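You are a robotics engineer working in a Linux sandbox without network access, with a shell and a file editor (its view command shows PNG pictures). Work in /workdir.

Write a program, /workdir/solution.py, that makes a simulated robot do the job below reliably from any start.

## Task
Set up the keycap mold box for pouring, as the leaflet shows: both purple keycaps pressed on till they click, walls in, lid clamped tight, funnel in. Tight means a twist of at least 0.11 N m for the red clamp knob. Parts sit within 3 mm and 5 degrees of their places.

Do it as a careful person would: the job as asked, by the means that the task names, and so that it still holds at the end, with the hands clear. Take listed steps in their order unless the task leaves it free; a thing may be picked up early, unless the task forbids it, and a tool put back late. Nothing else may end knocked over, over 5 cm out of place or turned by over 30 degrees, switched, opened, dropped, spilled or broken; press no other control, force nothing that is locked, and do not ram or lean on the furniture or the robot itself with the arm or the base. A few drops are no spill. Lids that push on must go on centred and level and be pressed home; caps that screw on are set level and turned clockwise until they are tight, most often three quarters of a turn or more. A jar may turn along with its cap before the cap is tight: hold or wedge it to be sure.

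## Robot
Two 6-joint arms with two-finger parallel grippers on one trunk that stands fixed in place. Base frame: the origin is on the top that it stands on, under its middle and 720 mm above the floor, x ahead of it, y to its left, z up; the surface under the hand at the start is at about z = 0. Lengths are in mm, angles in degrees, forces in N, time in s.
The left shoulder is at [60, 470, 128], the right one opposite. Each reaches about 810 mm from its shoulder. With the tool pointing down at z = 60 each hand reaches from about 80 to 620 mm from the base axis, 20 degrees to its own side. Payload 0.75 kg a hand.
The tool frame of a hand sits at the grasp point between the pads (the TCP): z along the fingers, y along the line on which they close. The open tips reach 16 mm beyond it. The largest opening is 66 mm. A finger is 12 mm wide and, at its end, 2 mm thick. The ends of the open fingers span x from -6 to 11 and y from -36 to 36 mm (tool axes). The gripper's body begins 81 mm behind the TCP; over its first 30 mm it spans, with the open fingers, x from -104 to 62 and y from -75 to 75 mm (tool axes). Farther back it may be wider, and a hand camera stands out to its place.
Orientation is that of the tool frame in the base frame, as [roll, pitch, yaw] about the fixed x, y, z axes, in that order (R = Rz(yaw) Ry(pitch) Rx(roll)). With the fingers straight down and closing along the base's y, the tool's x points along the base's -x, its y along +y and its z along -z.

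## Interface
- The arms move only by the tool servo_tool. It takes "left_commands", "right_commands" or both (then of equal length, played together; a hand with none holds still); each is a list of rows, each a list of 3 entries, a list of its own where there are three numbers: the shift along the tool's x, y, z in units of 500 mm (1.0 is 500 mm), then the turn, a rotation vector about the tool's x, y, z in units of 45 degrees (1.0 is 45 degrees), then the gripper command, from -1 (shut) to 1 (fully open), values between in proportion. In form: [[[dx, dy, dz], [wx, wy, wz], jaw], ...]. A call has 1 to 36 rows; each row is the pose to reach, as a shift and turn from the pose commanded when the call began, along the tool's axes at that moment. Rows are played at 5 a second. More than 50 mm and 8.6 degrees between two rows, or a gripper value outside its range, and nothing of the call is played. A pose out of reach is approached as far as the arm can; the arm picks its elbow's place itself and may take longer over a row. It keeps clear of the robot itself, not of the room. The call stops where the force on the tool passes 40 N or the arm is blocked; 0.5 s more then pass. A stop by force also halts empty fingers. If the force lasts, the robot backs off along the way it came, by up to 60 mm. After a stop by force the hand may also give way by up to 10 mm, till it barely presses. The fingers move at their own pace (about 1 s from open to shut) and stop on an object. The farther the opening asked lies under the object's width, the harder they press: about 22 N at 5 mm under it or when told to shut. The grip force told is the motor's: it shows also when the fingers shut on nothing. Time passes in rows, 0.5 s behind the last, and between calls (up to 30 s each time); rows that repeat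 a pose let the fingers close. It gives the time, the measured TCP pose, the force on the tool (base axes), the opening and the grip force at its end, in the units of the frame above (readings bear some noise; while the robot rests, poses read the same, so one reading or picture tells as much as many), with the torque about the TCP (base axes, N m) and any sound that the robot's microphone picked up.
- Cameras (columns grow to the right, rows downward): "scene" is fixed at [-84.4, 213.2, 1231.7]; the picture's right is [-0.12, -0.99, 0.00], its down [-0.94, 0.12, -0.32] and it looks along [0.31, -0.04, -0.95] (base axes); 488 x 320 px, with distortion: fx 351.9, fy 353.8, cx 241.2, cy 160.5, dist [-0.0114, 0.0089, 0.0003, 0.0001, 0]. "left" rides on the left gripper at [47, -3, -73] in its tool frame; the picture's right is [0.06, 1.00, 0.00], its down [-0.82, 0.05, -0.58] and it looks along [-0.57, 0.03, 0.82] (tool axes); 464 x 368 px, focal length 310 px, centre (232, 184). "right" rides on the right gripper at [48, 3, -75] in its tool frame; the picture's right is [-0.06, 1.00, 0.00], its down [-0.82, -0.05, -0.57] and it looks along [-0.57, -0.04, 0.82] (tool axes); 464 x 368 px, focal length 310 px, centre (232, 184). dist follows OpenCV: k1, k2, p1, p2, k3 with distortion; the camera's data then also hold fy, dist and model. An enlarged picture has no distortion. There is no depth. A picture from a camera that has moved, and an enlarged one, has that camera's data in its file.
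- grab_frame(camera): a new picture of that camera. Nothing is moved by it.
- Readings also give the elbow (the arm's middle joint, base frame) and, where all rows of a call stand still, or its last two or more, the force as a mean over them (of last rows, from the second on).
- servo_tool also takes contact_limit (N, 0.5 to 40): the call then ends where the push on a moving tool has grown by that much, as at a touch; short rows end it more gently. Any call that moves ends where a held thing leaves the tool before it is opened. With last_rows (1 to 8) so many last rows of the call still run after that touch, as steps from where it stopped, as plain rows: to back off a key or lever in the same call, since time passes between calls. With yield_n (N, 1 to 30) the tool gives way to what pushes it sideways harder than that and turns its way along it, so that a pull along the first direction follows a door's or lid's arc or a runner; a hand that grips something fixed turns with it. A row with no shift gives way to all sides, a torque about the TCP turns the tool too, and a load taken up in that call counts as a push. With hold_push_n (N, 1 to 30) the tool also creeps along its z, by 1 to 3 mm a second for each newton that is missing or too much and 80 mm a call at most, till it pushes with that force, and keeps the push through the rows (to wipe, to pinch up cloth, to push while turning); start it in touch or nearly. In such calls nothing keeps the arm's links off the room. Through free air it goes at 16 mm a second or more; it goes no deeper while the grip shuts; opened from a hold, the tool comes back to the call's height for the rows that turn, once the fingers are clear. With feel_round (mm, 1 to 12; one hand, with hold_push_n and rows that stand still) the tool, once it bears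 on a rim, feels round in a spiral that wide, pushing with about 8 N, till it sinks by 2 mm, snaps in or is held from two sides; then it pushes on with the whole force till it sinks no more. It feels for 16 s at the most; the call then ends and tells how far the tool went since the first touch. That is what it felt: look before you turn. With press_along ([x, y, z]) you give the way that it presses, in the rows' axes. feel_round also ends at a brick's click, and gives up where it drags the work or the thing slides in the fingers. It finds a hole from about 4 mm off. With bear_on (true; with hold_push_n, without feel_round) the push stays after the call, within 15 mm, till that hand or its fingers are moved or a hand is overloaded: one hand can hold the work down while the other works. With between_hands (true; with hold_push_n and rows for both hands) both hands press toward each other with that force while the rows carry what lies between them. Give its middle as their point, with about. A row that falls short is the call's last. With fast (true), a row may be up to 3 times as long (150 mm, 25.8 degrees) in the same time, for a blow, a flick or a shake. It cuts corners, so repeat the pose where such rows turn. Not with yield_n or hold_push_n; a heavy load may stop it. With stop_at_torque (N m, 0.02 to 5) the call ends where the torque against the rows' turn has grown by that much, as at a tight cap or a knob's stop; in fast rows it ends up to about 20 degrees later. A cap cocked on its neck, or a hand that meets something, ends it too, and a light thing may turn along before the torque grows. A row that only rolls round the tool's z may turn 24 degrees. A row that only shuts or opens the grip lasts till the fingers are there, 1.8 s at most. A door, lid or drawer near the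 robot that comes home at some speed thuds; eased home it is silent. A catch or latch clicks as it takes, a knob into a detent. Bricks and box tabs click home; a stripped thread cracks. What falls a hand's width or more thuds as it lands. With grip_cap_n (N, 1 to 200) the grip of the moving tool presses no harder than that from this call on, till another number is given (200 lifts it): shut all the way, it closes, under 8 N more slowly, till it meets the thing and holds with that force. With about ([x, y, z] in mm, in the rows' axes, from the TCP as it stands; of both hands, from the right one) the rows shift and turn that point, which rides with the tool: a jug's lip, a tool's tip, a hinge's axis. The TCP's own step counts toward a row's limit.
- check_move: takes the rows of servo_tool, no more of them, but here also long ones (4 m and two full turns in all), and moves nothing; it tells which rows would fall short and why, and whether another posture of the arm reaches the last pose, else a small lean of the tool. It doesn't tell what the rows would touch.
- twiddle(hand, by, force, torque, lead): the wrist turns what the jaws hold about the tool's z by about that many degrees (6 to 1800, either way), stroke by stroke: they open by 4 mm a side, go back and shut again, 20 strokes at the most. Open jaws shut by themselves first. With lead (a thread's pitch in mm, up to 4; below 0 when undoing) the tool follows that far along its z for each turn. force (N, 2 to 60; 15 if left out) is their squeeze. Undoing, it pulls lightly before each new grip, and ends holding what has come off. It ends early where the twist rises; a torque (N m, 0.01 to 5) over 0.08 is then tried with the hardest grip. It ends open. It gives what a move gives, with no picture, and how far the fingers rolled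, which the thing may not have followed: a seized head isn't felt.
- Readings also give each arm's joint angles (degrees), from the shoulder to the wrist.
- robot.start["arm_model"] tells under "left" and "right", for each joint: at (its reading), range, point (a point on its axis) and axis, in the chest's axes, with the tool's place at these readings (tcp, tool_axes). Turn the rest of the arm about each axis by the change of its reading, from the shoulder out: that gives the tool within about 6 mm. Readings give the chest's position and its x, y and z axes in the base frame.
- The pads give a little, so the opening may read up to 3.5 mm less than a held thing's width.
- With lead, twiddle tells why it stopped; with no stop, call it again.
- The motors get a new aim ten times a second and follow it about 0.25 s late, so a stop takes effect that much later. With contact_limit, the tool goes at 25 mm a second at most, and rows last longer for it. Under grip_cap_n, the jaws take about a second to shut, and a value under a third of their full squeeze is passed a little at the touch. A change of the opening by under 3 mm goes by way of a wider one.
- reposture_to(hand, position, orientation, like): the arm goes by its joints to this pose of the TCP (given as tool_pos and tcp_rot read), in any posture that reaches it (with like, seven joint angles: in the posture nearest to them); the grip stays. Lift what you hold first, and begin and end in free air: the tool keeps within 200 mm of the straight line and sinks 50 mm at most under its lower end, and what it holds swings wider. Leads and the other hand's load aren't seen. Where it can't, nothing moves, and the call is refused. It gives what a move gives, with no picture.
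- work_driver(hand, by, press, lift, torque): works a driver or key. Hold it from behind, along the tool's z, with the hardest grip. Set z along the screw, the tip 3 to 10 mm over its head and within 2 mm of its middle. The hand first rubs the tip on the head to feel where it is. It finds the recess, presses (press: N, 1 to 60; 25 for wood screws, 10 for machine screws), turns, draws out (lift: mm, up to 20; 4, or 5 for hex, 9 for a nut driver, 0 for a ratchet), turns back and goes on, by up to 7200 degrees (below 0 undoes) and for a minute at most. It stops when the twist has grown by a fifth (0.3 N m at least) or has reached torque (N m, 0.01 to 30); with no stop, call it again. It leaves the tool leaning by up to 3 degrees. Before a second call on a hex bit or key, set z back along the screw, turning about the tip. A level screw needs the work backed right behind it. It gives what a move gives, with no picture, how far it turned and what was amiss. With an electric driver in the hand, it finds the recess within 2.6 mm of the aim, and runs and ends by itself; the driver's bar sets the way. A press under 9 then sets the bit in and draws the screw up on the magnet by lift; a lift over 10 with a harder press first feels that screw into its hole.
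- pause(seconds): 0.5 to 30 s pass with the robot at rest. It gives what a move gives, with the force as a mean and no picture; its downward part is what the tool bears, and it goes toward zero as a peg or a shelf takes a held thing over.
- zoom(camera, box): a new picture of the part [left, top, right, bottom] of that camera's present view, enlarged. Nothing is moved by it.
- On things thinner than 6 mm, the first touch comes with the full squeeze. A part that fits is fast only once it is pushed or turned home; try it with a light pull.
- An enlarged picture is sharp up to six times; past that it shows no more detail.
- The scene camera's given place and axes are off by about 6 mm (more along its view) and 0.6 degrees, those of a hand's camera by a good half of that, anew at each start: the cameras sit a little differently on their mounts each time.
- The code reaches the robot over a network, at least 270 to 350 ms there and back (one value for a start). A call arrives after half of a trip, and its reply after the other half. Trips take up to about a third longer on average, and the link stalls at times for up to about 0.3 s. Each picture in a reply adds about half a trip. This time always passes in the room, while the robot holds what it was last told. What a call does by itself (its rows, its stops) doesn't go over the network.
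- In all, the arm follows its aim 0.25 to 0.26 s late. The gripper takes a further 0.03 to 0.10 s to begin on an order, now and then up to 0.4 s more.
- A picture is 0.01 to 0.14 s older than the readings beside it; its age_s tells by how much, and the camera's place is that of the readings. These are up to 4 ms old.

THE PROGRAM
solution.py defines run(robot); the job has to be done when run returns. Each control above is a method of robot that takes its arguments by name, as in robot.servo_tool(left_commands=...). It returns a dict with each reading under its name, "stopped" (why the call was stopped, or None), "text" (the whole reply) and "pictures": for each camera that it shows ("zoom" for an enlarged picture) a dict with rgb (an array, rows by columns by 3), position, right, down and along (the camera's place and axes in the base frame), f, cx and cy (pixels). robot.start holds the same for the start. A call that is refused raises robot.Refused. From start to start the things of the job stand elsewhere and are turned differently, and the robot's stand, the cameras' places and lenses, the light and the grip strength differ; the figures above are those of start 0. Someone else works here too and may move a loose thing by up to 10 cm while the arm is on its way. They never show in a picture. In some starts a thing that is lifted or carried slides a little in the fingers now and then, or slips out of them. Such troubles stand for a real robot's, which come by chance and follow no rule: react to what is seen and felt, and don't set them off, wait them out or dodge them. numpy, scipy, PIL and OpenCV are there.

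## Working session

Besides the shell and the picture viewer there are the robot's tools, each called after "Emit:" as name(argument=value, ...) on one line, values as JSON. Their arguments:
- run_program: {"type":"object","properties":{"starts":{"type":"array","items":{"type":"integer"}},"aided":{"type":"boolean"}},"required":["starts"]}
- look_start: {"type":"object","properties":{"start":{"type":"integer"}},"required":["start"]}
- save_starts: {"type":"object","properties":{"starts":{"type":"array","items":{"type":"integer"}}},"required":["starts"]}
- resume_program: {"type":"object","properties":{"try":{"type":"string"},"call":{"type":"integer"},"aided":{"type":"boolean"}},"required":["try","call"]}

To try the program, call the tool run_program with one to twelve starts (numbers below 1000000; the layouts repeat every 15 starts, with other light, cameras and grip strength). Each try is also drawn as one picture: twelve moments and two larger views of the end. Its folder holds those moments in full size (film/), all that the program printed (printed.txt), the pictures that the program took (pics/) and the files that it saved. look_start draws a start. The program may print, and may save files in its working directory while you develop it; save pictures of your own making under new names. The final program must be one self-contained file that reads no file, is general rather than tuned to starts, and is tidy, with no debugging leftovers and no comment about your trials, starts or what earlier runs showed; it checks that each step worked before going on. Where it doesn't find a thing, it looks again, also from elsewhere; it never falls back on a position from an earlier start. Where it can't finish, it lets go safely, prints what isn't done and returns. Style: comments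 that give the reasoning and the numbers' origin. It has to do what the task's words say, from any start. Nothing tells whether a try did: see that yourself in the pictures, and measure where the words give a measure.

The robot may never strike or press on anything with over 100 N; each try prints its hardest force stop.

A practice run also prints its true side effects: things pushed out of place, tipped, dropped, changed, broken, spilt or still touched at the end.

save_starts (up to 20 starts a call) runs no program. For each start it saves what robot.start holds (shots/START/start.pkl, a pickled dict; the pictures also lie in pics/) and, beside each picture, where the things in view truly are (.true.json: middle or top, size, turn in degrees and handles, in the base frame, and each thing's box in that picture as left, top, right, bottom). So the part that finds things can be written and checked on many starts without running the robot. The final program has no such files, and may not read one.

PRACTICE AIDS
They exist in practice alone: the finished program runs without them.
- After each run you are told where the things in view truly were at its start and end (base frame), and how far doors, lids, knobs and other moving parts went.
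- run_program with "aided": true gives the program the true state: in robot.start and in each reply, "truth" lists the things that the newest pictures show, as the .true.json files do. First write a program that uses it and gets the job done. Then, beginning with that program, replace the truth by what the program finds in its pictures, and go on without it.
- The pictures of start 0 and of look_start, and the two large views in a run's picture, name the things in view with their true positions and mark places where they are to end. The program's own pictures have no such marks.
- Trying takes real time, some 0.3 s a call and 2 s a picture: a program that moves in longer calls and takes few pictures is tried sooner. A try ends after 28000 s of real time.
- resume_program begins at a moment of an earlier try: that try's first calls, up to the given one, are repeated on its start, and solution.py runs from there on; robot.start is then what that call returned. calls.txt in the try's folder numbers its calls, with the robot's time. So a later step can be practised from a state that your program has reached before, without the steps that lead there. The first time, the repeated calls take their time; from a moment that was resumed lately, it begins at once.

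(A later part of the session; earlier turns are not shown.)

View /workdir/pics/t.png

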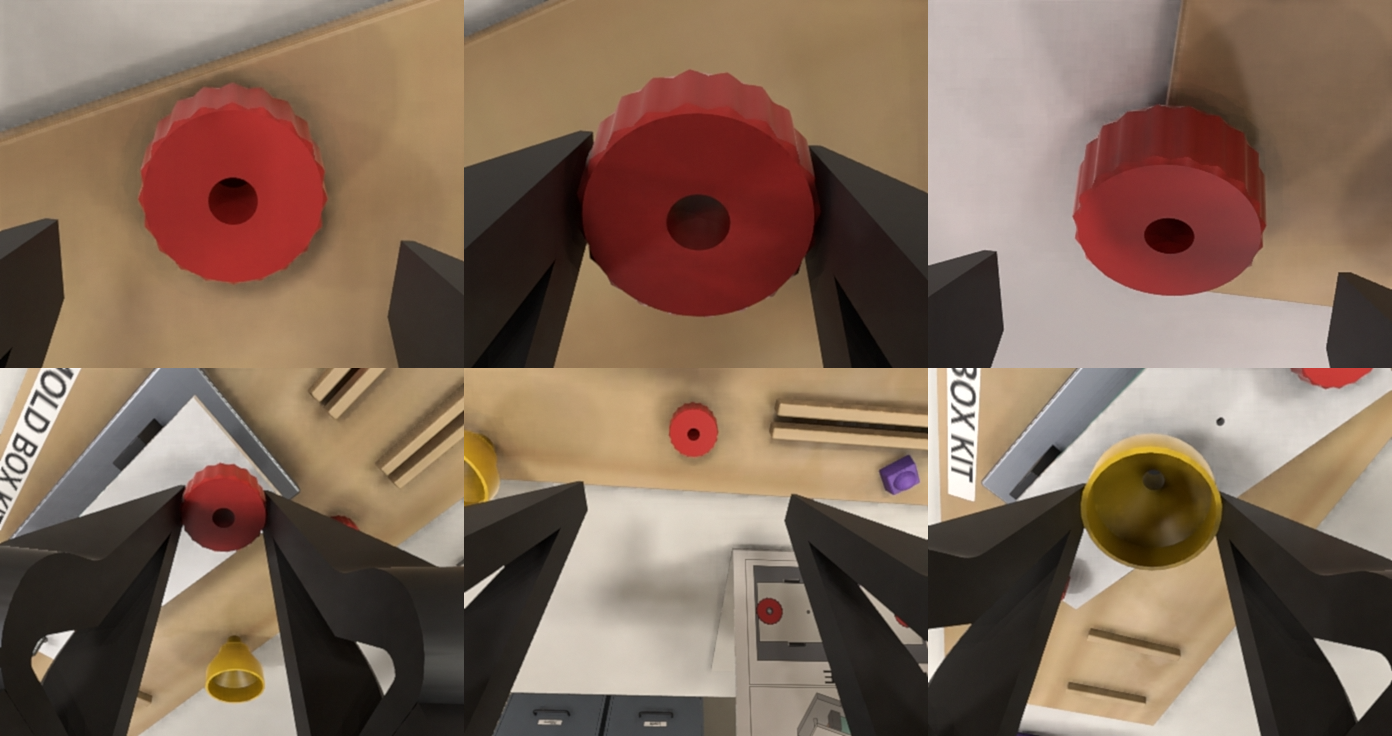

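```bash
cd /workdir/dev; wc -l p*.py rec.py mock.py; cat p0_head.py p1_geometry.py p2_shape.py p3_models.py
```

```text
   10 p0_head.py
   92 p1_geometry.py
  144 p2_shape.py
  158 p3_models.py
  189 p4_fit.py
   79 p4a_kinds.py
   89 p4b_find.py
   36 p5_chain.py
  164 p6_arm.py
  266 p7_bench.py
  108 p8_job.py
  289 p9_job.py
   55 rec.py
   72 mock.py
 1751 total
import collections
import copy
import functools
import itertools

import cv2
import numpy as np
from scipy.optimize import least_squares
from scipy.spatial import ConvexHull
from scipy.spatial.transform import Rotation
# ======================================================================================
# Poses: 4 x 4 matrices, lengths in mm, angles in degrees unless a name says otherwise
# ======================================================================================

EX, EY, EZ = np.eye(3)


def pose(R=None, p=(0, 0, 0)):
    T = np.eye(4)
    if R is not None:
        T[:3, :3] = R
    T[:3, 3] = p
    return T


def shift(x=0.0, y=0.0, z=0.0):
    return pose(p=(x, y, z))


def turn(axis, degrees):
    return pose(cv2.Rodrigues(unit(axis) * np.radians(degrees))[0])


def inv(T):
    return pose(T[:3, :3].T, -T[:3, :3].T @ T[:3, 3])


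def apply(T, points):
    return np.asarray(points, float) @ T[:3, :3].T + T[:3, 3]


def unit(v):
    v = np.asarray(v, float)
    return v / np.maximum(np.linalg.norm(v, axis=-1, keepdims=True), 1e-12)


def norm(v):
    return float(np.linalg.norm(v))


def rotvec(R):
    """The rotation vector of a matrix, in radians."""
    return Rotation.from_matrix(R[:3, :3]).as_rotvec()


def nudge(T, step):
    """T shifted by step[:3] and turned about its own origin by step[3:] (outer axes, radians)."""
    return pose(cv2.Rodrigues(np.array(step[3:], float))[0] @ T[:3, :3], T[:3, 3] + step[:3])


def difference(A, B):
    """The step with nudge(B, step) == A."""
    return np.r_[A[:3, 3] - B[:3, 3], rotvec(A[:3, :3] @ B[:3, :3].T)]


def apart(A, B):
    """The distance and the angle between two poses."""
    d = difference(A, B)
    return norm(d[:3]), np.degrees(norm(d[3:]))


def angle(a, b):
    return float(np.degrees(np.arccos(np.clip(unit(a) @ unit(b), -1, 1))))


def heading(v):
    return float(np.degrees(np.arctan2(v[1], v[0])))


def wrap(degrees, period=360.0):
    return (degrees + period / 2) % period - period / 2


def swing(a, b):
    """The shortest turn that takes direction a to direction b."""
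    axis = np.cross(unit(a), unit(b))
    if norm(axis) < 1e-9:
        axis = np.cross(a, EX if abs(unit(a)[0]) < 0.9 else EY)
    return turn(axis, angle(a, b))


def line(A, B, length=30.0, degrees=5.0):
    """Poses from just after A up to B, on a straight line and no farther apart than asked."""
    distance, turned = apart(A, B)
    count = int(max(1, np.ceil(distance / length), np.ceil(turned / degrees)))
    step = difference(B, A)
    return [nudge(A, step * k / count) for k in range(1, count + 1)]


def tilt(T):
    """How far a pose's z axis is from upright."""
    return angle(T[:3, 2], EZ)
# ======================================================================================
# Shapes: the edges that a picture of a thing shows, and the solids that hide them
# ======================================================================================


class Shape:
    """Points on a thing's edges and round faces, and convex solids that stand for its body.

    An edge point is a row: place, tangent, the normals of its two faces, bevel radius, tone.
    The tone tells whether the thing is brighter (1) or darker (-1) than what lies round it.
    """

    def __init__(self, step=1.5, least=2):
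        self.step, self.least = step, least     # the points' spacing, and how many a straight edge has at least
        self.edges = np.zeros((0, 14))
        self.rounds = np.zeros((0, 7))      # axis x, axis y, radius, z, normal (out, up), tone
        self.solids = []                    # planes n.x <= d, as rows (n, d)
        self.hulls = []                     # the corners of each solid

    def edge(self, a, b, n1, n2, bevel=0.0, tone=0):
        a, b = np.array(a, float), np.array(b, float)
        count = max(self.least, int(round(norm(b - a) / self.step)))
        along = (np.arange(count)[:, None] + 0.5) / count
        rest = np.tile(np.r_[unit(b - a), unit(n1), unit(n2), bevel, tone], (count, 1))
        self.edges = np.vstack([self.edges, np.c_[a + along * (b - a), rest]])

    def solid(self, points):
        hull = ConvexHull(points)
        planes = np.unique(hull.equations.round(6), axis=0)
        self.solids.append(planes * [1, 1, 1, -1])
        self.hulls.append(np.asarray(points, float)[hull.vertices])

    @property
    def corners(self):
        return np.vstack(self.hulls)

    def block(self, low, high):
        self.solid(np.array(list(itertools.product(*zip(low, high))), float))

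    def prism(self, foot, top, bevel=0.0, tone=0, convex=True):
        """A body between two outlines, which run anticlockwise seen from above."""
        foot, top = np.array(foot, float), np.array(top, float)
        sides = unit(np.cross(np.roll(foot, -1, 0) - foot, top - foot))
        for i, side in enumerate(sides):
            j = (i + 1) % len(foot)
            self.edge(foot[i], foot[j], side, -EZ, bevel, tone)
            self.edge(top[i], top[j], side, EZ, bevel, tone)
            if np.cross(side, sides[j]) @ (top[j] - foot[j]) > 0:
                self.edge(foot[j], top[j], side, sides[j], bevel, tone)
        if convex:
            self.solid(np.vstack([foot, top]))

    def box(self, half_x, half_y, z0, z1, at=(0, 0), taper=0.0, bevel=0.0, tone=0):
        def outline(inset, z):
            return [(at[0] + sx * (half_x - inset), at[1] + sy * (half_y - inset), z)
                    for sx, sy in ((1, -1), (1, 1), (-1, 1), (-1, -1))]
        self.prism(outline(bevel, z0 + bevel), outline(bevel + taper, z1 - bevel), bevel, tone)

    def ring(self, radius, z, n1, n2, at=(0, 0), tone=0):
        """A circular edge; its faces' normals are given as (outward, upward)."""
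        count = max(10, int(2 * np.pi * radius / self.step))
        a = 2 * np.pi * (np.arange(count) + 0.5) / count
        out = np.c_[np.cos(a), np.sin(a), 0 * a]
        rows = np.c_[out * radius + [at[0], at[1], z], np.cross(EZ, out),
                     unit(out * n1[0] + EZ * n1[1]), unit(out * n2[0] + EZ * n2[1]),
                     0 * a, 0 * a + tone]
        self.edges = np.vstack([self.edges, rows])

    def lathe(self, profile, at=(0, 0), tone=0, solid=True):
        """A round face from its (radius, z) profile, bottom up. Only its outline shows."""
        profile = np.array(profile, float)
        for a, b in zip(profile, profile[1:]):
            count = max(1, int(round(norm(b - a) / self.step)))
            normal = unit([b[1] - a[1], a[0] - b[0]])
            rows = [np.r_[at, a + (b - a) * (k + 0.5) / count, normal, tone] for k in range(count)]
            self.rounds = np.vstack([self.rounds, rows])
        if solid:
            around = np.radians(np.arange(0, 360, 30))
            self.solid(np.array([(at[0] + r * np.cos(t), at[1] + r * np.sin(t), z)
                                 for r, z in profile for t in around]))

    def add(self, other, T):
        """Take in another shape, which stands upright at pose T."""
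        edges, rounds = other.edges.copy(), other.rounds.copy()
        edges[:, :12] = (edges[:, :12].reshape(-1, 3) @ T[:3, :3].T).reshape(-1, 12)
        edges[:, :3] += T[:3, 3]
        rounds[:, :2] = rounds[:, :2] @ T[:2, :2].T + T[:2, 3]
        rounds[:, 3] += T[2, 3]
        self.edges, self.rounds = np.vstack([self.edges, edges]), np.vstack([self.rounds, rounds])
        for planes in other.solids:
            normals = planes[:, :3] @ T[:3, :3].T
            self.solids.append(np.c_[normals, planes[:, 3] + normals @ T[:3, 3]])
        self.hulls += [apply(T, hull) for hull in other.hulls]

    def distance(self, points, far=40.0):
        """About how far the nearest of the points is from the solids, up to `far`; below zero inside."""
        corners = self.corners
        points = points[np.all((points > corners.min(0) - far) & (points < corners.max(0) + far), axis=1)]
        if not len(points):
            return far
        return min(far, *((points @ planes[:, :3].T - planes[:, 3]).max(1).min() for planes in self.solids))

    def outline(self, eye):
        """Edge points that face an eye: place, tangent, outward way, tone, whether on the outline,
        and whether their face is seen at a grazing angle."""
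        e = self.edges
        view = unit(eye - e[:, :3])
        f1, f2 = np.sum(e[:, 6:9] * view, 1), np.sum(e[:, 9:12] * view, 1)
        keep = (np.maximum(f1, f2) > 0.02) & (np.abs(np.sum(e[:, 3:6] * view, 1)) < 0.97)
        e, view, rim = e[keep], view[keep], (np.minimum(f1, f2) <= 0.02)[keep]
        grazed = np.maximum(f1, f2)[keep] < 0.45
        middle = unit(e[:, 6:9] + e[:, 9:12])
        out = unit(np.cross(e[:, 3:6], view))
        out *= np.where(np.sum(out * middle, 1) < 0, -1, 1)[:, None]
        places = e[:, :3] + e[:, 12:13] * np.where(rim[:, None], out, middle)
        parts = [(places, e[:, 3:6], out, e[:, 13] * rim, rim, grazed)]

        # A round face's outline lies where its normal is square to the line of sight.
        r = self.rounds
        to_eye = eye[:2] - r[:, :2]
        cosine = ((r[:, 4] * r[:, 2] + r[:, 5] * (r[:, 3] - eye[2]))
                  / (r[:, 4] * np.linalg.norm(to_eye, axis=1) + 1e-9))
        keep = np.abs(cosine) < 0.995
        r, to_eye, cosine = r[keep], to_eye[keep], cosine[keep]
        for sign in (1, -1):
            a = np.arctan2(to_eye[:, 1], to_eye[:, 0]) + sign * np.arccos(cosine)
            radial = np.c_[np.cos(a), np.sin(a), 0 * a]
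            places = np.c_[r[:, :2], r[:, 3]] + radial * r[:, 2:3]
            out = radial * r[:, 4:5] + EZ * r[:, 5:6]
            parts.append((places, unit(np.cross(out, eye - places)), out, r[:, 6], r[:, 2] > 0, r[:, 2] > 0))
        return [np.concatenate(column) for column in zip(*parts)]

    def hides(self, points, eye, margin=-0.1):
        """Which points lie behind or inside a solid (grown by margin), seen from eye."""
        hidden = np.zeros(len(points), bool)
        rays = eye - points
        for planes in self.solids:
            room = planes[:, 3] + margin - points @ planes[:, :3].T
            rate = rays @ planes[:, :3].T
            cut = room / np.where(np.abs(rate) < 1e-9, 1e-9, rate)
            enter = np.where(rate < -1e-9, cut, 0).max(1)
            leave = np.where(rate >= -1e-9, cut, 1).min(1)
            hidden |= np.maximum(enter, 0) < np.minimum(leave, 1)
        return hidden
# ======================================================================================
# The kit and the hand. Sizes were measured by fitting these shapes to enlarged pictures.
# A thing's origin is the middle of its underside, x along its length, z up.
# ======================================================================================

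PLATE_TOP, PEDESTAL_TOP, POST_TOP, STUD_TOP = 14.0, 17.6, 47.0, 66.0
STUD_X, STEM_X = 68.0, 15.0
WALL_HEIGHT, LID_THICKNESS, KNOB_HEIGHT, FUNNEL_HEIGHT = 34.0, 6.0, 14.0, 42.0
BOARD_TOP, RAIL_TOP, BOARD_HALF = 7.0, 15.0, np.array([300.0, 110.0])


def base_shape():
    s = Shape(1.2)
    s.box(81, 44.7, 1.4, PLATE_TOP, bevel=1.3)
    x0, x1, x2, x3 = 36.2, 41.05, 47.0, 51.8    # each post is an L round a small pillar,
    y0, y1, y2, y3 = 16.15, 21.0, 27.0, 31.85   # with a slot 6 wide on two sides of it
    for a in (1, -1):
        s.box(6.4, 6.4, PLATE_TOP - 0.3, PEDESTAL_TOP, at=(a * STEM_X, 0), bevel=0.3, tone=1)
        stud = (a * STUD_X, 0)
        s.lathe([(2.95, PLATE_TOP), (2.95, STUD_TOP - 1)], at=stud)
        s.ring(1.95, STUD_TOP, (0, 1), (1, 1), at=stud)
        s.ring(2.95, STUD_TOP - 1, (1, 0), (1, 1), at=stud)
        s.ring(2.95, PLATE_TOP, (1, 0), (0, -1), at=stud)
        for b in (1, -1):
            for plan in ([(x3, y3), (x0, y3), (x0, y2), (x1, y2), (x1, y1), (x2, y1), (x2, y0), (x3, y0)],
                         [(x0, y0), (x1, y0), (x1, y1), (x0, y1)]):
                plan = [(a * x, b * y) for x, y in plan][::a * b]
                s.prism([(x, y, PLATE_TOP) for x, y in plan], [(x, y, POST_TOP) for x, y in plan],
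                        tone=-1, convex=False)
            for xa, xb, ya, yb in ((x0, x1, y0, y1), (x0, x3, y2, y3), (x2, x3, y0, y3), (x1, x3, y1, y3)):
                s.block((a * xa, b * ya, PLATE_TOP), (a * xb, b * yb, POST_TOP))
    return s


def keycap_shape():
    s = Shape(0.5)
    s.box(8.95, 8.95, 0, 8.4, taper=1.3)
    s.ring(6.15, 8.4, (1, 0.3), (0, -1))
    slopes = np.radians([0, 22.5, 45, 67.5, 89])
    s.lathe(np.c_[6.15 * np.cos(slopes), 8.4 + 6.35 * np.sin(slopes)])
    return s


def wall_shape(length):
    s = Shape(2.0, least=20)
    s.box(length / 2, 2.42, 0, WALL_HEIGHT, bevel=0.2)
    return s


def lid_shape():
    s = Shape(1.0)
    s.box(79.4, 28.2, 0, LID_THICKNESS, bevel=0.3)
    for x, radius in ((STUD_X, 3.3), (-STUD_X, 3.3), (30, 1.4), (-30, 1.4), (0, 6.65)):
        s.ring(radius, LID_THICKNESS, (0, 1), (-1, 0), at=(x, 0))
    return s


def knob_shape():
    s = Shape(0.6)
    s.lathe([(12.75, 0), (12.75, KNOB_HEIGHT - 0.6)])
    s.ring(12.75, 0, (1, 0), (0, -1))
    s.ring(12.55, KNOB_HEIGHT, (1, 0), (0, 1))
    s.ring(3.4, KNOB_HEIGHT, (0, 1), (-1, 0))
    return s


def funnel_shape():
    s = Shape(0.8)
    s.lathe([(5.2, 0), (5.2, 11)])
    s.lathe([(12, 11), (12, 13), (21, 30), (21, FUNNEL_HEIGHT)], solid=False)
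    section = [(4.2, 11), (12, 11), (12, 13), (21, 30), (21, FUNNEL_HEIGHT), (20.3, FUNNEL_HEIGHT), (4.2, 15)]
    for start in range(0, 360, 30):         # the bowl is hollow, so it is made of wedges
        s.solid(np.array([apply(turn(EZ, start + side), (r, 0, z)) for side in (0, 30) for r, z in section]))
    s.ring(5.2, 0, (1, 0), (0, -1))
    s.ring(12, 11, (1, 0), (0, -1))
    s.ring(4, 15, (-1, 0), (-1, 1))
    s.ring(21, 30, (1, 0), (1, -0.5))
    s.ring(21, FUNNEL_HEIGHT, (1, 0), (0, 1))
    s.ring(19.5, FUNNEL_HEIGHT, (0, 1), (-1, 0))
    return s


def board_shape():
    """The kit's board, with the walls' two racks, the lid's two rails and the funnel's ring."""
    s = Shape(3.0)
    s.box(*BOARD_HALF, 0, BOARD_TOP)
    for y in (5, 60):
        for side in (1, -1):
            s.box(81, 3.5, BOARD_TOP, 17, at=(-197, y + 6.5 * side))
    for x in (161, 245):
        s.box(4, 40, BOARD_TOP, RAIL_TOP, at=(x, 40))
    s.lathe([(17, BOARD_TOP), (17, 21)], at=(263, -60))
    s.ring(17, 21, (1, 0), (0, 1), at=(263, -60))
    return s


def leaflet_shape():
    """A sheet that leans back on its stand, facing -y: its outline, its grid and its dark last panel."""
    s = Shape(4.0)
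    face = shift(y=-96) @ turn(EX, 62)
    strokes = [((x, 0), (x, 302)) for x in (-210, 210)] + [((-210, y), (210, y)) for y in (0, 302)]
    strokes += [((x, 9), (x, 275)) for x in (-201, -67, 67, 201)] + [((-201, y), (201, y)) for y in (9, 98, 186, 275)]
    strokes += [((x, 12), (x, 82)) for x in (73, 196)] + [((73, y), (196, y)) for y in (12, 82)]
    for a, b in strokes:
        s.edge(apply(face, (*a, 0)), apply(face, (*b, 0)), face[:3, 2], face[:3, 2])
    s.solid(np.array([(x, y, z) for x in (-210, 210) for y, z in ((-95, 0), (47, 266), (97, 0))], float))
    return s


def trunk_shape():
    """The robot's mast and the feet of its arms, in the base frame and with some room to spare."""
    s = Shape()
    s.lathe([(50, 0), (50, 110)])
    s.lathe([(40, 110), (40, 900)])
    for y in (470, -470):
        s.lathe([(105, 0), (105, 18)], at=(60, y))
        s.lathe([(76, 18), (76, 190)], at=(60, y))
    return s


OPEN = 66.0
# A finger from its tip back: z, least and most x, and its inner and outer face beyond the jaws' gap.
FINGER = [(16, -1.8, 8.0, 0.0, 1.8), (-40, -22.4, 19.6, 5.7, 26.4), (-48, -26, 28.5, 5.4, 42), (-81, -32, 28.5, 5.4, 42)]
TIP_X, TIP_Z = 3.1, 16.0


@functools.lru_cache(maxsize=None)
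def hand_shape(opening):
    """The hand in its tool frame, with those edges of the fingers that its own camera sees sharply."""
    s = Shape(0.7)
    for side in (1, -1):
        def at(x, beyond, z):
            return x, side * (opening / 2 + beyond), z
        s.edge(at(7.93, -0.03, 16), at(-1.72, -0.06, 16), EZ, -side * EY, tone=-1)
        s.edge(at(-1.72, -0.06, 16), at(-18.67, 4.68, -30), (-1, 0, 0.3), -side * EY, tone=-1)
        s.edge(at(8.1, 1.76, 16), at(14.29, 15.41, -15), (1, 0, 0.2), (-0.2, side, 0.4), tone=-1)
        for pair in zip(FINGER, FINGER[1:]):
            s.solid(np.array([at(x, beyond, row[0]) for row in pair for x in row[1:3] for beyond in row[3:]]))
    return s


@functools.lru_cache(maxsize=None)
def finger_points(opening):
    """Points on the fingers' outside, closest together at the tips."""
    z, *bounds = np.array(FINGER, float)[::-1].T
    points = []
    for level in (16, 13, 10, 6, 2, -3, -9, -16, -24, -32, -40, -48, -60, -72):
        x0, x1, inner, outer = (np.interp(level, z, bound) for bound in bounds)
        points += itertools.product(np.linspace(x0, x1, 4 if level > -10 else 7),
                                    [side * (opening / 2 + beyond) for side in (1, -1) for beyond in (inner, outer)], [level])
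    return np.array(points, float)


# The gripper's body as the task gives it, continued up to the wrist, and room for the camera.
BODY_POINTS = np.array([*itertools.product(np.linspace(-104, 62, 12), np.linspace(-75, 75, 11), [-81]),
                        *itertools.product(np.linspace(-104, 62, 6), np.linspace(-75, 75, 6), [-111]),
                        *itertools.product(np.linspace(-60, 60, 4), np.linspace(-60, 60, 4), [-160, -220]),
                        *itertools.product([35, 60], [-15, 15], [-68])], float)
```

```bash
cd /workdir/dev; cat p4_fit.py p4a_kinds.py p4b_find.py p5_chain.py
```

```text
# ======================================================================================
# Pictures, and fitting a shape's edges to them
# ======================================================================================


class Picture:
    """A picture with its camera's pose (x right, y down, z along the view) and lens."""

    def __init__(self, data, camera=None):
        self.rgb = np.ascontiguousarray(data["rgb"][:, :, :3])
        self.f = float(data["f"])
        # The given centre counts from the picture's corner, array indices from a pixel's middle.
        self.centre = np.array([data["cx"], data["cy"]], float) - 0.5
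        self.size = np.array(self.rgb.shape[1::-1])
        self.camera = given_camera(data) if camera is None else camera
        self.blockers = []                  # (shape, pose) of what may stand in front: the fingers
        self.smooth = cv2.GaussianBlur(self.rgb.astype(np.float32), (0, 0), 0.8)

    @property
    def eye(self):
        return self.camera[:3, 3]

    def seen_from(self, frame):
        """The same picture, with its camera and blockers given in another frame."""
        other = copy.copy(self)
        other.camera = inv(frame) @ self.camera
        other.blockers = [(shape, inv(frame) @ T) for shape, T in self.blockers]
        return other

    def project(self, points):
        c = apply(inv(self.camera), points)
        return c[..., :2] / np.maximum(c[..., 2:], 1.0) * self.f + self.centre

    def ray(self, pixel):
        pixel = np.asarray(pixel, float)
        flat = (pixel - self.centre) / self.f
        return unit(np.concatenate([flat, np.ones_like(flat[..., :1])], -1)) @ self.camera[:3, :3].T

    def on_level(self, pixel, z):
        """Where the ray through a pixel meets the height z."""
        ray = self.ray(pixel)
        return self.eye + ray * (z - self.eye[2]) / np.minimum(ray[..., 2:], -1e-3)

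    def scale(self, point):
        """Pixels per mm at a point."""
        return self.f / max((np.asarray(point) - self.eye) @ self.camera[:3, 2], 1.0)

    def shows(self, points, border=2, others=()):
        """Which points are inside the frame and not behind the fingers or the other things."""
        points = np.atleast_2d(points)
        pixels = self.project(points)
        seen = np.all((pixels > border) & (pixels < self.size - 1 - border), axis=1)
        for shape, T, margin in [(s, T, 0.7) for s, T in self.blockers] + [(s, T, 0.3) for s, T in others]:
            back = inv(T)
            seen[seen] = ~shape.hides(apply(back, points[seen]), apply(back, self.eye), margin)
        return seen

    def silhouette(self, things, window=None):
        """Which pixels the solids of these (shape, pose) cover, in a window (left, top, right, bottom)."""
        left, top, right, bottom = (0, 0, *self.size) if window is None else window
        mask = np.zeros((bottom - top, right - left), np.uint8)
        for shape, T in things:
            for hull in shape.hulls:
                pixels = np.clip(self.project(apply(T, hull)) - (left, top), -3e4, 3e4)
                cv2.fillConvexPoly(mask, cv2.convexHull(np.round(8 * pixels).astype(np.int32)), 1, shift=3)
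        return mask > 0

    def colours(self, pixels):
        xy = np.asarray(pixels, np.float32)
        flat = xy.reshape(len(xy), -1, 2)
        found = cv2.remap(self.smooth, flat, None, cv2.INTER_LINEAR, borderMode=cv2.BORDER_REPLICATE)
        return found.reshape(xy.shape[:-1] + (3,))


def given_camera(data):
    axes = np.c_[data["right"], data["down"], data["along"]]
    return pose(Rotation.from_matrix(axes).as_matrix(), data["position"])


Paint = collections.namedtuple("Paint", "hue span saturation")


def paint_score(colours, paint):
    """From 0 to 1, how well colours match a paint. Brightness is left out, as the light differs."""
    red, green, blue = np.moveaxis(np.asarray(colours, np.float32), -1, 0)
    high, low = np.maximum(np.maximum(red, green), blue), np.minimum(np.minimum(red, green), blue)
    hue = np.degrees(np.arctan2(3 ** 0.5 * (green - blue), 2 * red - green - blue))
    return (np.clip(2 - np.abs(wrap(hue - paint.hue)) / paint.span, 0, 1)
            * np.clip(((high - low) / (high + 10) - paint.saturation) / 0.15 + 0.5, 0, 1))


Edges = collections.namedtuple("Edges", "places pixels across tones rim grazed")


def visible_edges(shape, T, picture, others=(), plain=False):
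    """The shape's edge points that the picture shows, with their pixels and the outward way across them.

    On a thing of one plain colour, an edge with more of the thing behind it counts as an inner one.
    """
    eye = apply(inv(T), picture.eye)
    places, tangents, outs, tones, rim, grazed = shape.outline(eye)
    keep = picture.shows(apply(T, places), others=others)
    keep[keep] = ~shape.hides(places[keep] + 0.05 * outs[keep], eye)
    places, tangents, outs, tones, rim, grazed = (column[keep] for column in (places, tangents, outs, tones, rim, grazed))
    if plain:
        rim = rim & ~shape.hides(2 * (places + 0.6 * outs) - eye, eye)
    pixels = picture.project(apply(T, places))
    along = unit(picture.project(apply(T, places + 0.1 * tangents)) - pixels)
    across = np.c_[-along[:, 1], along[:, 0]]
    outward = picture.project(apply(T, places + 0.1 * outs)) - pixels
    across *= np.where(np.sum(across * outward, 1) < 0, -1, 1)[:, None]
    return Edges(places, pixels, across, tones, rim, grazed)


def edge_candidates(picture, edges, reach, paint, count=4):
    """The clearest steps of colour on a line across each edge point: offsets (px) and merits."""
    _, pixels, across, tones, rim, grazed = edges
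    reach = int(np.ceil(reach)) + 1
    offsets = np.arange(-reach - 1, reach + 2)
    along = np.c_[-across[:, 1], across[:, 0]]
    line = pixels[:, None] + offsets[None, :, None] * across[:, None]
    colours = sum(picture.colours(line + k * along[:, None]) for k in (-1.2, 0, 1.2)) / 3
    change = (colours[:, 2:] - colours[:, :-2]) / 2
    strength = np.linalg.norm(change, axis=2)
    # Steps are judged against the local brightness, so that black on dark grey counts too.
    contrast = strength / (25 + colours[:, 1:-1].mean(2))
    merit = np.clip((contrast - 0.012) / 0.08, 0, 1) ** 0.7
    merit *= np.where(change.sum(2) * tones[:, None] > 0, 0.15, 1.0)
    if paint is not None:
        # On the outline of a coloured part its colour has to end; a shadow's edge is no good. But
        # the parts are glossy: at a grazing angle a face mirrors the bench and loses its colour.
        own = np.pad(paint_score(colours, paint), ((0, 0), (2, 2)), "edge")
        inside, outside = own[:, :-6], own[:, 6:]
        ends = np.maximum(2 * (inside - outside), 0.5 * grazed[:, None] * (1 - outside))
        merit *= np.clip(np.where(rim[:, None], ends, 0.6 * np.maximum(inside, outside)), 0.05, 1)
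    left, middle, right = strength[:, :-2], strength[:, 1:-1], strength[:, 2:]
    merit = np.where((middle > left) & (middle >= right), merit[:, 1:-1], 0)
    exact = offsets[2:-2] + 0.5 * (left - right) / np.minimum(left - 2 * middle + right, -1e-6)
    best = np.argsort(-merit, axis=1)[:, :count]
    merit = np.take_along_axis(merit, best, 1)
    return np.where(merit > 0, np.take_along_axis(exact, best, 1), 1e3), merit


Fit = collections.namedtuple("Fit", "pose score count weight")


def fit(shape, start, picture, reach, spread=(30, 30, 30, 20, 20, 20), paint=None, others=()):
    """Move a shape from `start` till its edges lie on those of the picture.

    reach is how far off (mm) the edges may be at first. `spread` (mm and degrees, outer axes)
    tells how far the pose may be from `start`. The score is the share of edge points that found
    their edge, and `weight` is the inverse covariance of the pose.
    """
    T = start.copy()
    stiffness = np.diag(1 / np.r_[spread[:3], np.radians(spread[3:])] ** 2)
    scale = picture.scale(T[:3, 3])
    stages = [reach * scale * 0.55 ** k for k in range(12) if reach * scale * 0.55 ** k > 2.5]
    for pixel_reach in np.minimum(stages + [2.5, 2.5], 80):
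        edges = visible_edges(shape, T, picture, others, paint is not None)
        places, pixels, across = edges[:3]
        if len(places) < 12:
            return Fit(T, 0.0, len(places), stiffness)
        offsets, merit = edge_candidates(picture, edges, pixel_reach, paint)
        # Neighbouring points err alike, so eight count as one. Inner edges are rounded and
        # shaded, so they count less than the outline.
        trust = np.where(edges.rim, 1.0, 0.4) / 8
        for sigma in np.array([0.6, 0.5, 0.4, 0.3]) * pixel_reach:
            points = apply(T, places)
            now = picture.project(points)
            miss = offsets - np.sum((now - pixels) * across, 1)[:, None]
            belief = merit * np.exp(-0.5 * (miss / sigma) ** 2)
            belief /= belief.sum(1, keepdims=True) + 0.15
            depth = (points - picture.eye) @ picture.camera[:3, 2]
            flat = np.sum((now - picture.centre) * across, 1)
            slope = np.c_[picture.f * across, -flat] / depth[:, None] @ picture.camera[:3, :3].T
            J = np.c_[slope, np.cross(points - T[:3, 3], slope)]
            weight = stiffness + J.T @ (J * (trust * belief.sum(1))[:, None]) / sigma ** 2
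            pull = stiffness @ difference(start, T) + J.T @ (trust * np.sum(belief * miss, 1)) / sigma ** 2
            T = nudge(T, np.linalg.solve(weight, pull))
    # In an enlarged picture the shapes' own errors show, which are about 0.2 mm.
    hits = np.any((np.abs(miss) < np.clip(0.2 * scale, 1.3, 2.4)) & (merit > 0.15), axis=1)
    return Fit(T, float(trust @ hits / trust.sum()), len(places), weight)


def refit(shape, start, picture, reach, spread, **options):
    """Fit a shape that is believed not to have moved, unless a freer fit is clearly the better one."""
    near = fit(shape, start, picture, reach, spread, **options)
    free = fit(shape, start, picture, reach + 3, (8, 8, 8, 6, 6, 6), **options)
    return free if free.score > near.score + 0.08 else near
# ======================================================================================
# The kinds of parts: how each looks, may lie and may be held, and where it goes
# ======================================================================================

Rest = collections.namedtuple("Rest", "attitude period")            # a way to lie; it repeats every `period` of yaw
Grasp = collections.namedtuple("Grasp", "pose width cost direct")   # the tool's pose in the part's frame


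def grasps(point, width, bites, leans, closing=EY, approach=-EZ, direct=True):
    """Grasps whose fingertips end a bite beyond a point. A lean below zero lowers the camera's side.

    Only direct ones are fit for putting the part in; the others serve to set a fallen part upright.
    """
    found = []
    for lean, bite in itertools.product(leans, bites):
        along = apply(turn(closing, lean), approach)
        tool = pose(np.c_[np.cross(closing, along), closing, along], point) @ shift(-TIP_X, 0, bite - TIP_Z)
        found.append(Grasp(tool, width, ((abs(lean) / 15) ** 1.5 if direct else 3) + 0.6 * (bites[0] - bite), direct))
    return found


class Kind:
    """`twins` are the turns that leave a part the same. `entry` is how far above its place it first
    meets what it goes into, and `seat` how far above its place pressing alone brings it."""

    def __init__(self, name, shape, paint, twins, rests, holds, places, entry, seat=0.0):
        self.name, self.shape, self.paint, self.grasps = name, shape, paint, holds
        self.places, self.entry, self.seat = places, entry, seat
        self.rests = [Rest(*rest) for rest in rests]
        self.twins = [turn(EZ, 360 * k / twins) for k in range(twins)]
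        self.round = twins > 4
        corners = shape.corners
        self.middle = (corners.min(0) + corners.max(0)) / 2
        self.radius = np.linalg.norm(corners - self.middle, axis=1).max()

    def attitudes(self, rest, step):
        return [turn(EZ, yaw) @ rest.attitude for yaw in range(0, rest.period, step)]

    def levelled(self, T):
        """The resting attitude that is nearest to a pose."""
        if self.round:
            attitudes = [turn(EZ, heading(T[:3, 2]) + 90) @ rest.attitude for rest in self.rests]
            return min(attitudes, key=lambda attitude: angle(attitude[:3, 2], T[:3, 2]))
        ups = [T[:3, :3] @ (rest.attitude @ twin)[2, :3] for rest in self.rests for twin in self.twins]
        return swing(max(ups, key=lambda up: up[2]), EZ) @ pose(T[:3, :3])

    def resting(self, attitude, point):
        """The pose of a part that rests at the height of a point, with its middle over it."""
        lowest = apply(attitude, self.shape.corners)[:, 2].min() - self.shape.corners[:, 2].min()
        return shift(*(point - np.r_[apply(attitude, self.middle)[:2], lowest])) @ attitude


UPRIGHT = np.eye(4)
LEANS = (-36, -24, -12, 0, 12, 24, 36)
STEEP = (-50, -40, 40, 50)      # two of these make the quarter turn that stands a fallen part up
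LID_LEVEL = PLATE_TOP + WALL_HEIGHT
LID_TOP = LID_LEVEL + LID_THICKNESS
SLOT_DEPTH = POST_TOP - PLATE_TOP

KEYCAP = Kind("keycap", keycap_shape(), Paint(272, 18, 0.22), 4, [(UPRIGHT, 90)],
              grasps((0, 0, 5), 17.5, (2.5, 1, -0.5), LEANS),
              [shift(x, 0, PEDESTAL_TOP) for x in (STEM_X, -STEM_X)], 4)
# The long wall is held 5 mm off its middle, so that the hand's camera sees both its ends.
LONG_WALL = Kind("long wall", wall_shape(81), Paint(163, 16, 0.22), 2, [(UPRIGHT, 180)],
                 grasps((-5, 0, 25), 5, (3,), LEANS),
                 [shift(0, y, PLATE_TOP) for y in (24, -24)], SLOT_DEPTH)
SHORT_WALL = Kind("short wall", wall_shape(41), Paint(22, 5.5, 0.58), 2, [(UPRIGHT, 180)],
                  grasps((0, 0, 25), 5, (3, 1), LEANS),
                  [shift(x, 0, PLATE_TOP) @ turn(EZ, 90) for x in (44, -44)], SLOT_DEPTH)
LID = Kind("lid", lid_shape(), None, 2, [(UPRIGHT, 180)],
           grasps((0, 0, 3), 56, (2, 0.5, -1), LEANS),
           [shift(z=LID_LEVEL)], STUD_TOP - LID_LEVEL)
KNOB = Kind("knob", knob_shape(), Paint(2, 7, 0.38), 24, [(UPRIGHT, 1)],
            grasps((0, 0, 7), 25.5, (3, 1), LEANS),
            [shift(x, 0, LID_TOP) for x in (STUD_X, -STUD_X)], STUD_TOP - LID_TOP, seat=6.0)
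FUNNEL = Kind("funnel", funnel_shape(), Paint(44, 7, 0.52), 24, [(UPRIGHT, 1), (turn(EX, 63), 360)],
              grasps((0, 0, 36.5), 42, (4,), LEANS),
              [shift(z=LID_TOP - 11)], 11)
KINDS = [KEYCAP, LONG_WALL, SHORT_WALL, LID, KNOB, FUNNEL]      # in the leaflet's order
def edge_maps(picture, blur):
    """For eight directions, where the picture has a clear edge across that direction, give or take `blur` px."""
    image = cv2.GaussianBlur(picture.smooth, (0, 0), max(0.25 * blur, 0.3))
    dx, dy = (cv2.Sobel(image, cv2.CV_32F, a, 1 - a, scale=1 / 8) for a in (1, 0))
    xx, xy, yy = (dx * dx).sum(2), (dx * dy).sum(2), (dy * dy).sum(2)
    direction = 0.5 * np.arctan2(2 * xy, xx - yy)
    contrast = np.sqrt(xx + yy) / (25 + image.mean(2)) * np.hypot(1, 0.3 * blur)
    merit = np.clip((contrast - 0.008) / 0.04, 0, 1)
    merit[cv2.dilate(picture.silhouette(picture.blockers).astype(np.uint8), np.ones((9, 9))) > 0] = 0
    size = 2 * int(0.6 * blur) + 1
    maps = []
    for k in range(8):
        near = cv2.dilate(merit * np.cos(direction - np.float32(k * np.pi / 8)) ** 16, np.ones((size, size)))
        near = cv2.GaussianBlur(near, (0, 0), 0.4 * blur)
        # In a cluttered part of the picture there are edges everywhere, so they tell less.
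        maps.append(near - 0.6 * cv2.blur(near, (6 * size + 1,) * 2))
    return np.pad(np.array(maps), ((0, 0), (1, 1), (1, 1)))


def search(shape, picture, around, span, turns, step, others=(), tries=5):
    """Find a shape that stands up to `span` (x, y) from a pose, turned by one of `turns` about the vertical."""
    centre = around[:3, 3]
    grid = np.array([(x, y, 0) for x in np.arange(-span[0], span[0] + 1, step)
                     for y in np.arange(-span[1], span[1] + 1, step)])
    maps = edge_maps(picture, max(step * picture.scale(centre), 2.0))
    moved = (grid @ picture.camera[:3, :3]).astype(np.float32)
    guesses = []
    for degrees in turns:
        T = nudge(around, np.r_[0, 0, 0, 0, 0, np.radians(degrees)])
        eye = apply(inv(T), picture.eye)
        places, tangents, outs, _, rim, _ = shape.outline(eye)
        keep = np.flatnonzero(~shape.hides(places + 0.05 * outs, eye) & (rim | (rim.mean() < 0.2)))
        keep = keep[::1 + len(keep) // 130]
        points = apply(T, places[keep])
        along = picture.project(apply(T, places[keep] + tangents[keep])) - picture.project(points)
        bins = np.round(np.arctan2(along[:, 0], -along[:, 1]) * 8 / np.pi).astype(int) % 8
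        c = apply(inv(picture.camera), points).astype(np.float32)[None] + moved[:, None]
        pixels = c[..., :2] * (picture.f / np.maximum(c[..., 2:], 1)) + (picture.centre + 1.5).astype(np.float32)
        pixels = np.clip(pixels, 0, picture.size + 1).astype(np.int32)
        scores = maps[bins, pixels[..., 1], pixels[..., 0]].mean(1)
        guesses += [(scores[i], shift(*grid[i]) @ T) for i in np.argsort(-scores)[:20]]
    starts = []
    for _, T in sorted(guesses, key=lambda guess: -guess[0]):
        if len(starts) < tries and all(apart(T, other)[0] > 2.5 * step or apart(T, other)[1] > 12 for other in starts):
            starts.append(T)
    fits = [fit(shape, T, picture, 1.5 * step, spread=(15, 15, 8, 3, 3, 6), others=others) for T in starts]
    return max(fits, key=lambda found: found.score * found.count ** 0.25)


def on_ray(kind, attitude, picture, pixel, level):
    """The pose of a part that rests in this attitude at a level, with its middle seen at a pixel."""
    T = kind.resting(attitude, level * EZ)
    return shift(*picture.on_level(pixel, apply(T, kind.middle)[2])[:2]) @ T


def spot(kind, picture, others=(), level=BOARD_TOP / 2, allowed=lambda point: True):
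    """Find the parts of one kind by their colour and shape. Gives a list of fits."""
    free = ~picture.silhouette(picture.blockers)
    mask = ((paint_score(picture.smooth, kind.paint) > 0.5) & free).astype(np.uint8)
    count, labels, boxes, centres = cv2.connectedComponentsWithStats(cv2.morphologyEx(mask, cv2.MORPH_OPEN, np.ones((2, 2))))
    found = []
    for label in range(1, count):
        left, top, width, height, area = boxes[label]
        point = picture.on_level(centres[label], level + 10)
        size = kind.radius * picture.scale(point)
        # A blob far too large is a T-shirt, one far too small a speck or a glint.
        if not (0.1 * size ** 2 < area < 6 * size ** 2 and 0.6 * size < max(width, height) < 3.5 * size and allowed(point)):
            continue
        window = np.clip([left - size, top - size, left + width + size, top + height + size],
                         0, np.tile(picture.size, 2)).astype(int)
        crop = np.s_[window[1]:window[3], window[0]:window[2]]
        blob = labels[crop] == label
        blob = cv2.morphologyEx(blob.astype(np.uint8), cv2.MORPH_CLOSE, np.ones((1 + int(size / 2),) * 2)) > 0

        def overlap(T):
            covered = picture.silhouette([(kind.shape, T)], window) & free[crop]
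            return (covered & blob).sum() / (covered | blob).sum()

        starts = []
        for rest in kind.rests:
            poses = [on_ray(kind, attitude, picture, centres[label], level) for attitude in kind.attitudes(rest, 15)]
            starts += sorted(((overlap(T), T) for T in poses), key=lambda start: -start[0])[:2]
        starts.sort(key=lambda start: -start[0])
        fits = [fit(kind.shape, T, picture, 0.15 * kind.radius + 1.5, spread=(10, 10, 4, 8, 8, 15),
                    paint=kind.paint, others=others) for share, T in starts[:5] if share > 0.7 * starts[0][0] > 0.25]
        fits = [one._replace(score=one.score * overlap(one.pose)) for one in fits]
        if fits:
            found.append(max(fits, key=lambda one: one.score))
    return found
# ======================================================================================
# The arms
# ======================================================================================

# Waist, shoulder, elbow, forearm roll, wrist bend and wrist roll; the third reading is no joint.
JOINTS = [0, 1, 3, 4, 5, 6]
# Planned poses keep about 10 degrees from the joints' stops, and away from a straight elbow or
# wrist, where a small move of the tool needs a large one of the joints.
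LOWEST = np.array([-160, -90, 28, -95, 20, -163])
HIGHEST = np.array([160, 64, 168, 95, 116, 163])


class Chain:
    """The geometry of one arm. With all joints at zero it points up, the elbow kinked forward."""

    def __init__(self, model, chest):
        _, self.shoulder, elbow, _, wrist, _ = np.array(model["point"])[JOINTS] + chest
        self.upper, self.fore = norm(elbow - self.shoulder), norm(wrist - elbow)
        self.hand = norm(np.array(model["tcp"]) + chest - wrist)
        self.kink = model["at"][3] - angle(elbow - self.shoulder, wrist - elbow)

    def forward(self, q):
        return (shift(*self.shoulder) @ turn(EZ, -q[0]) @ turn(EY, q[1] + self.kink) @ shift(z=self.upper)
                @ turn(EY, q[2] - self.kink) @ shift(z=self.fore)
                @ turn(EZ, -q[3]) @ turn(EY, q[4]) @ turn(EZ, -q[5]) @ shift(z=self.hand))

    def inverse(self, T):
        """The joint angles for a tool pose, elbow up. Out of reach, the arm is stretched toward it."""
        wrist = T[:3, 3] - self.hand * T[:3, 2] - self.shoulder
        cosine = (wrist @ wrist - self.upper ** 2 - self.fore ** 2) / (2 * self.upper * self.fore)
        bend = np.arccos(np.clip(cosine, -1, 1))
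        slope = (np.arctan2(norm(wrist[:2]), wrist[2])
                 - np.arctan2(self.fore * np.sin(bend), self.upper + self.fore * np.cos(bend)))
        M = (turn(EY, -np.degrees(slope + bend)) @ turn(EZ, -heading(wrist)) @ T)[:3, :3]
        return np.array([-heading(wrist), np.degrees(slope) - self.kink, np.degrees(bend) + self.kink,
                         -heading(M[:2, 2]), angle(M[:, 2], EZ), -heading((-M[2, 0], M[2, 1]))])
```

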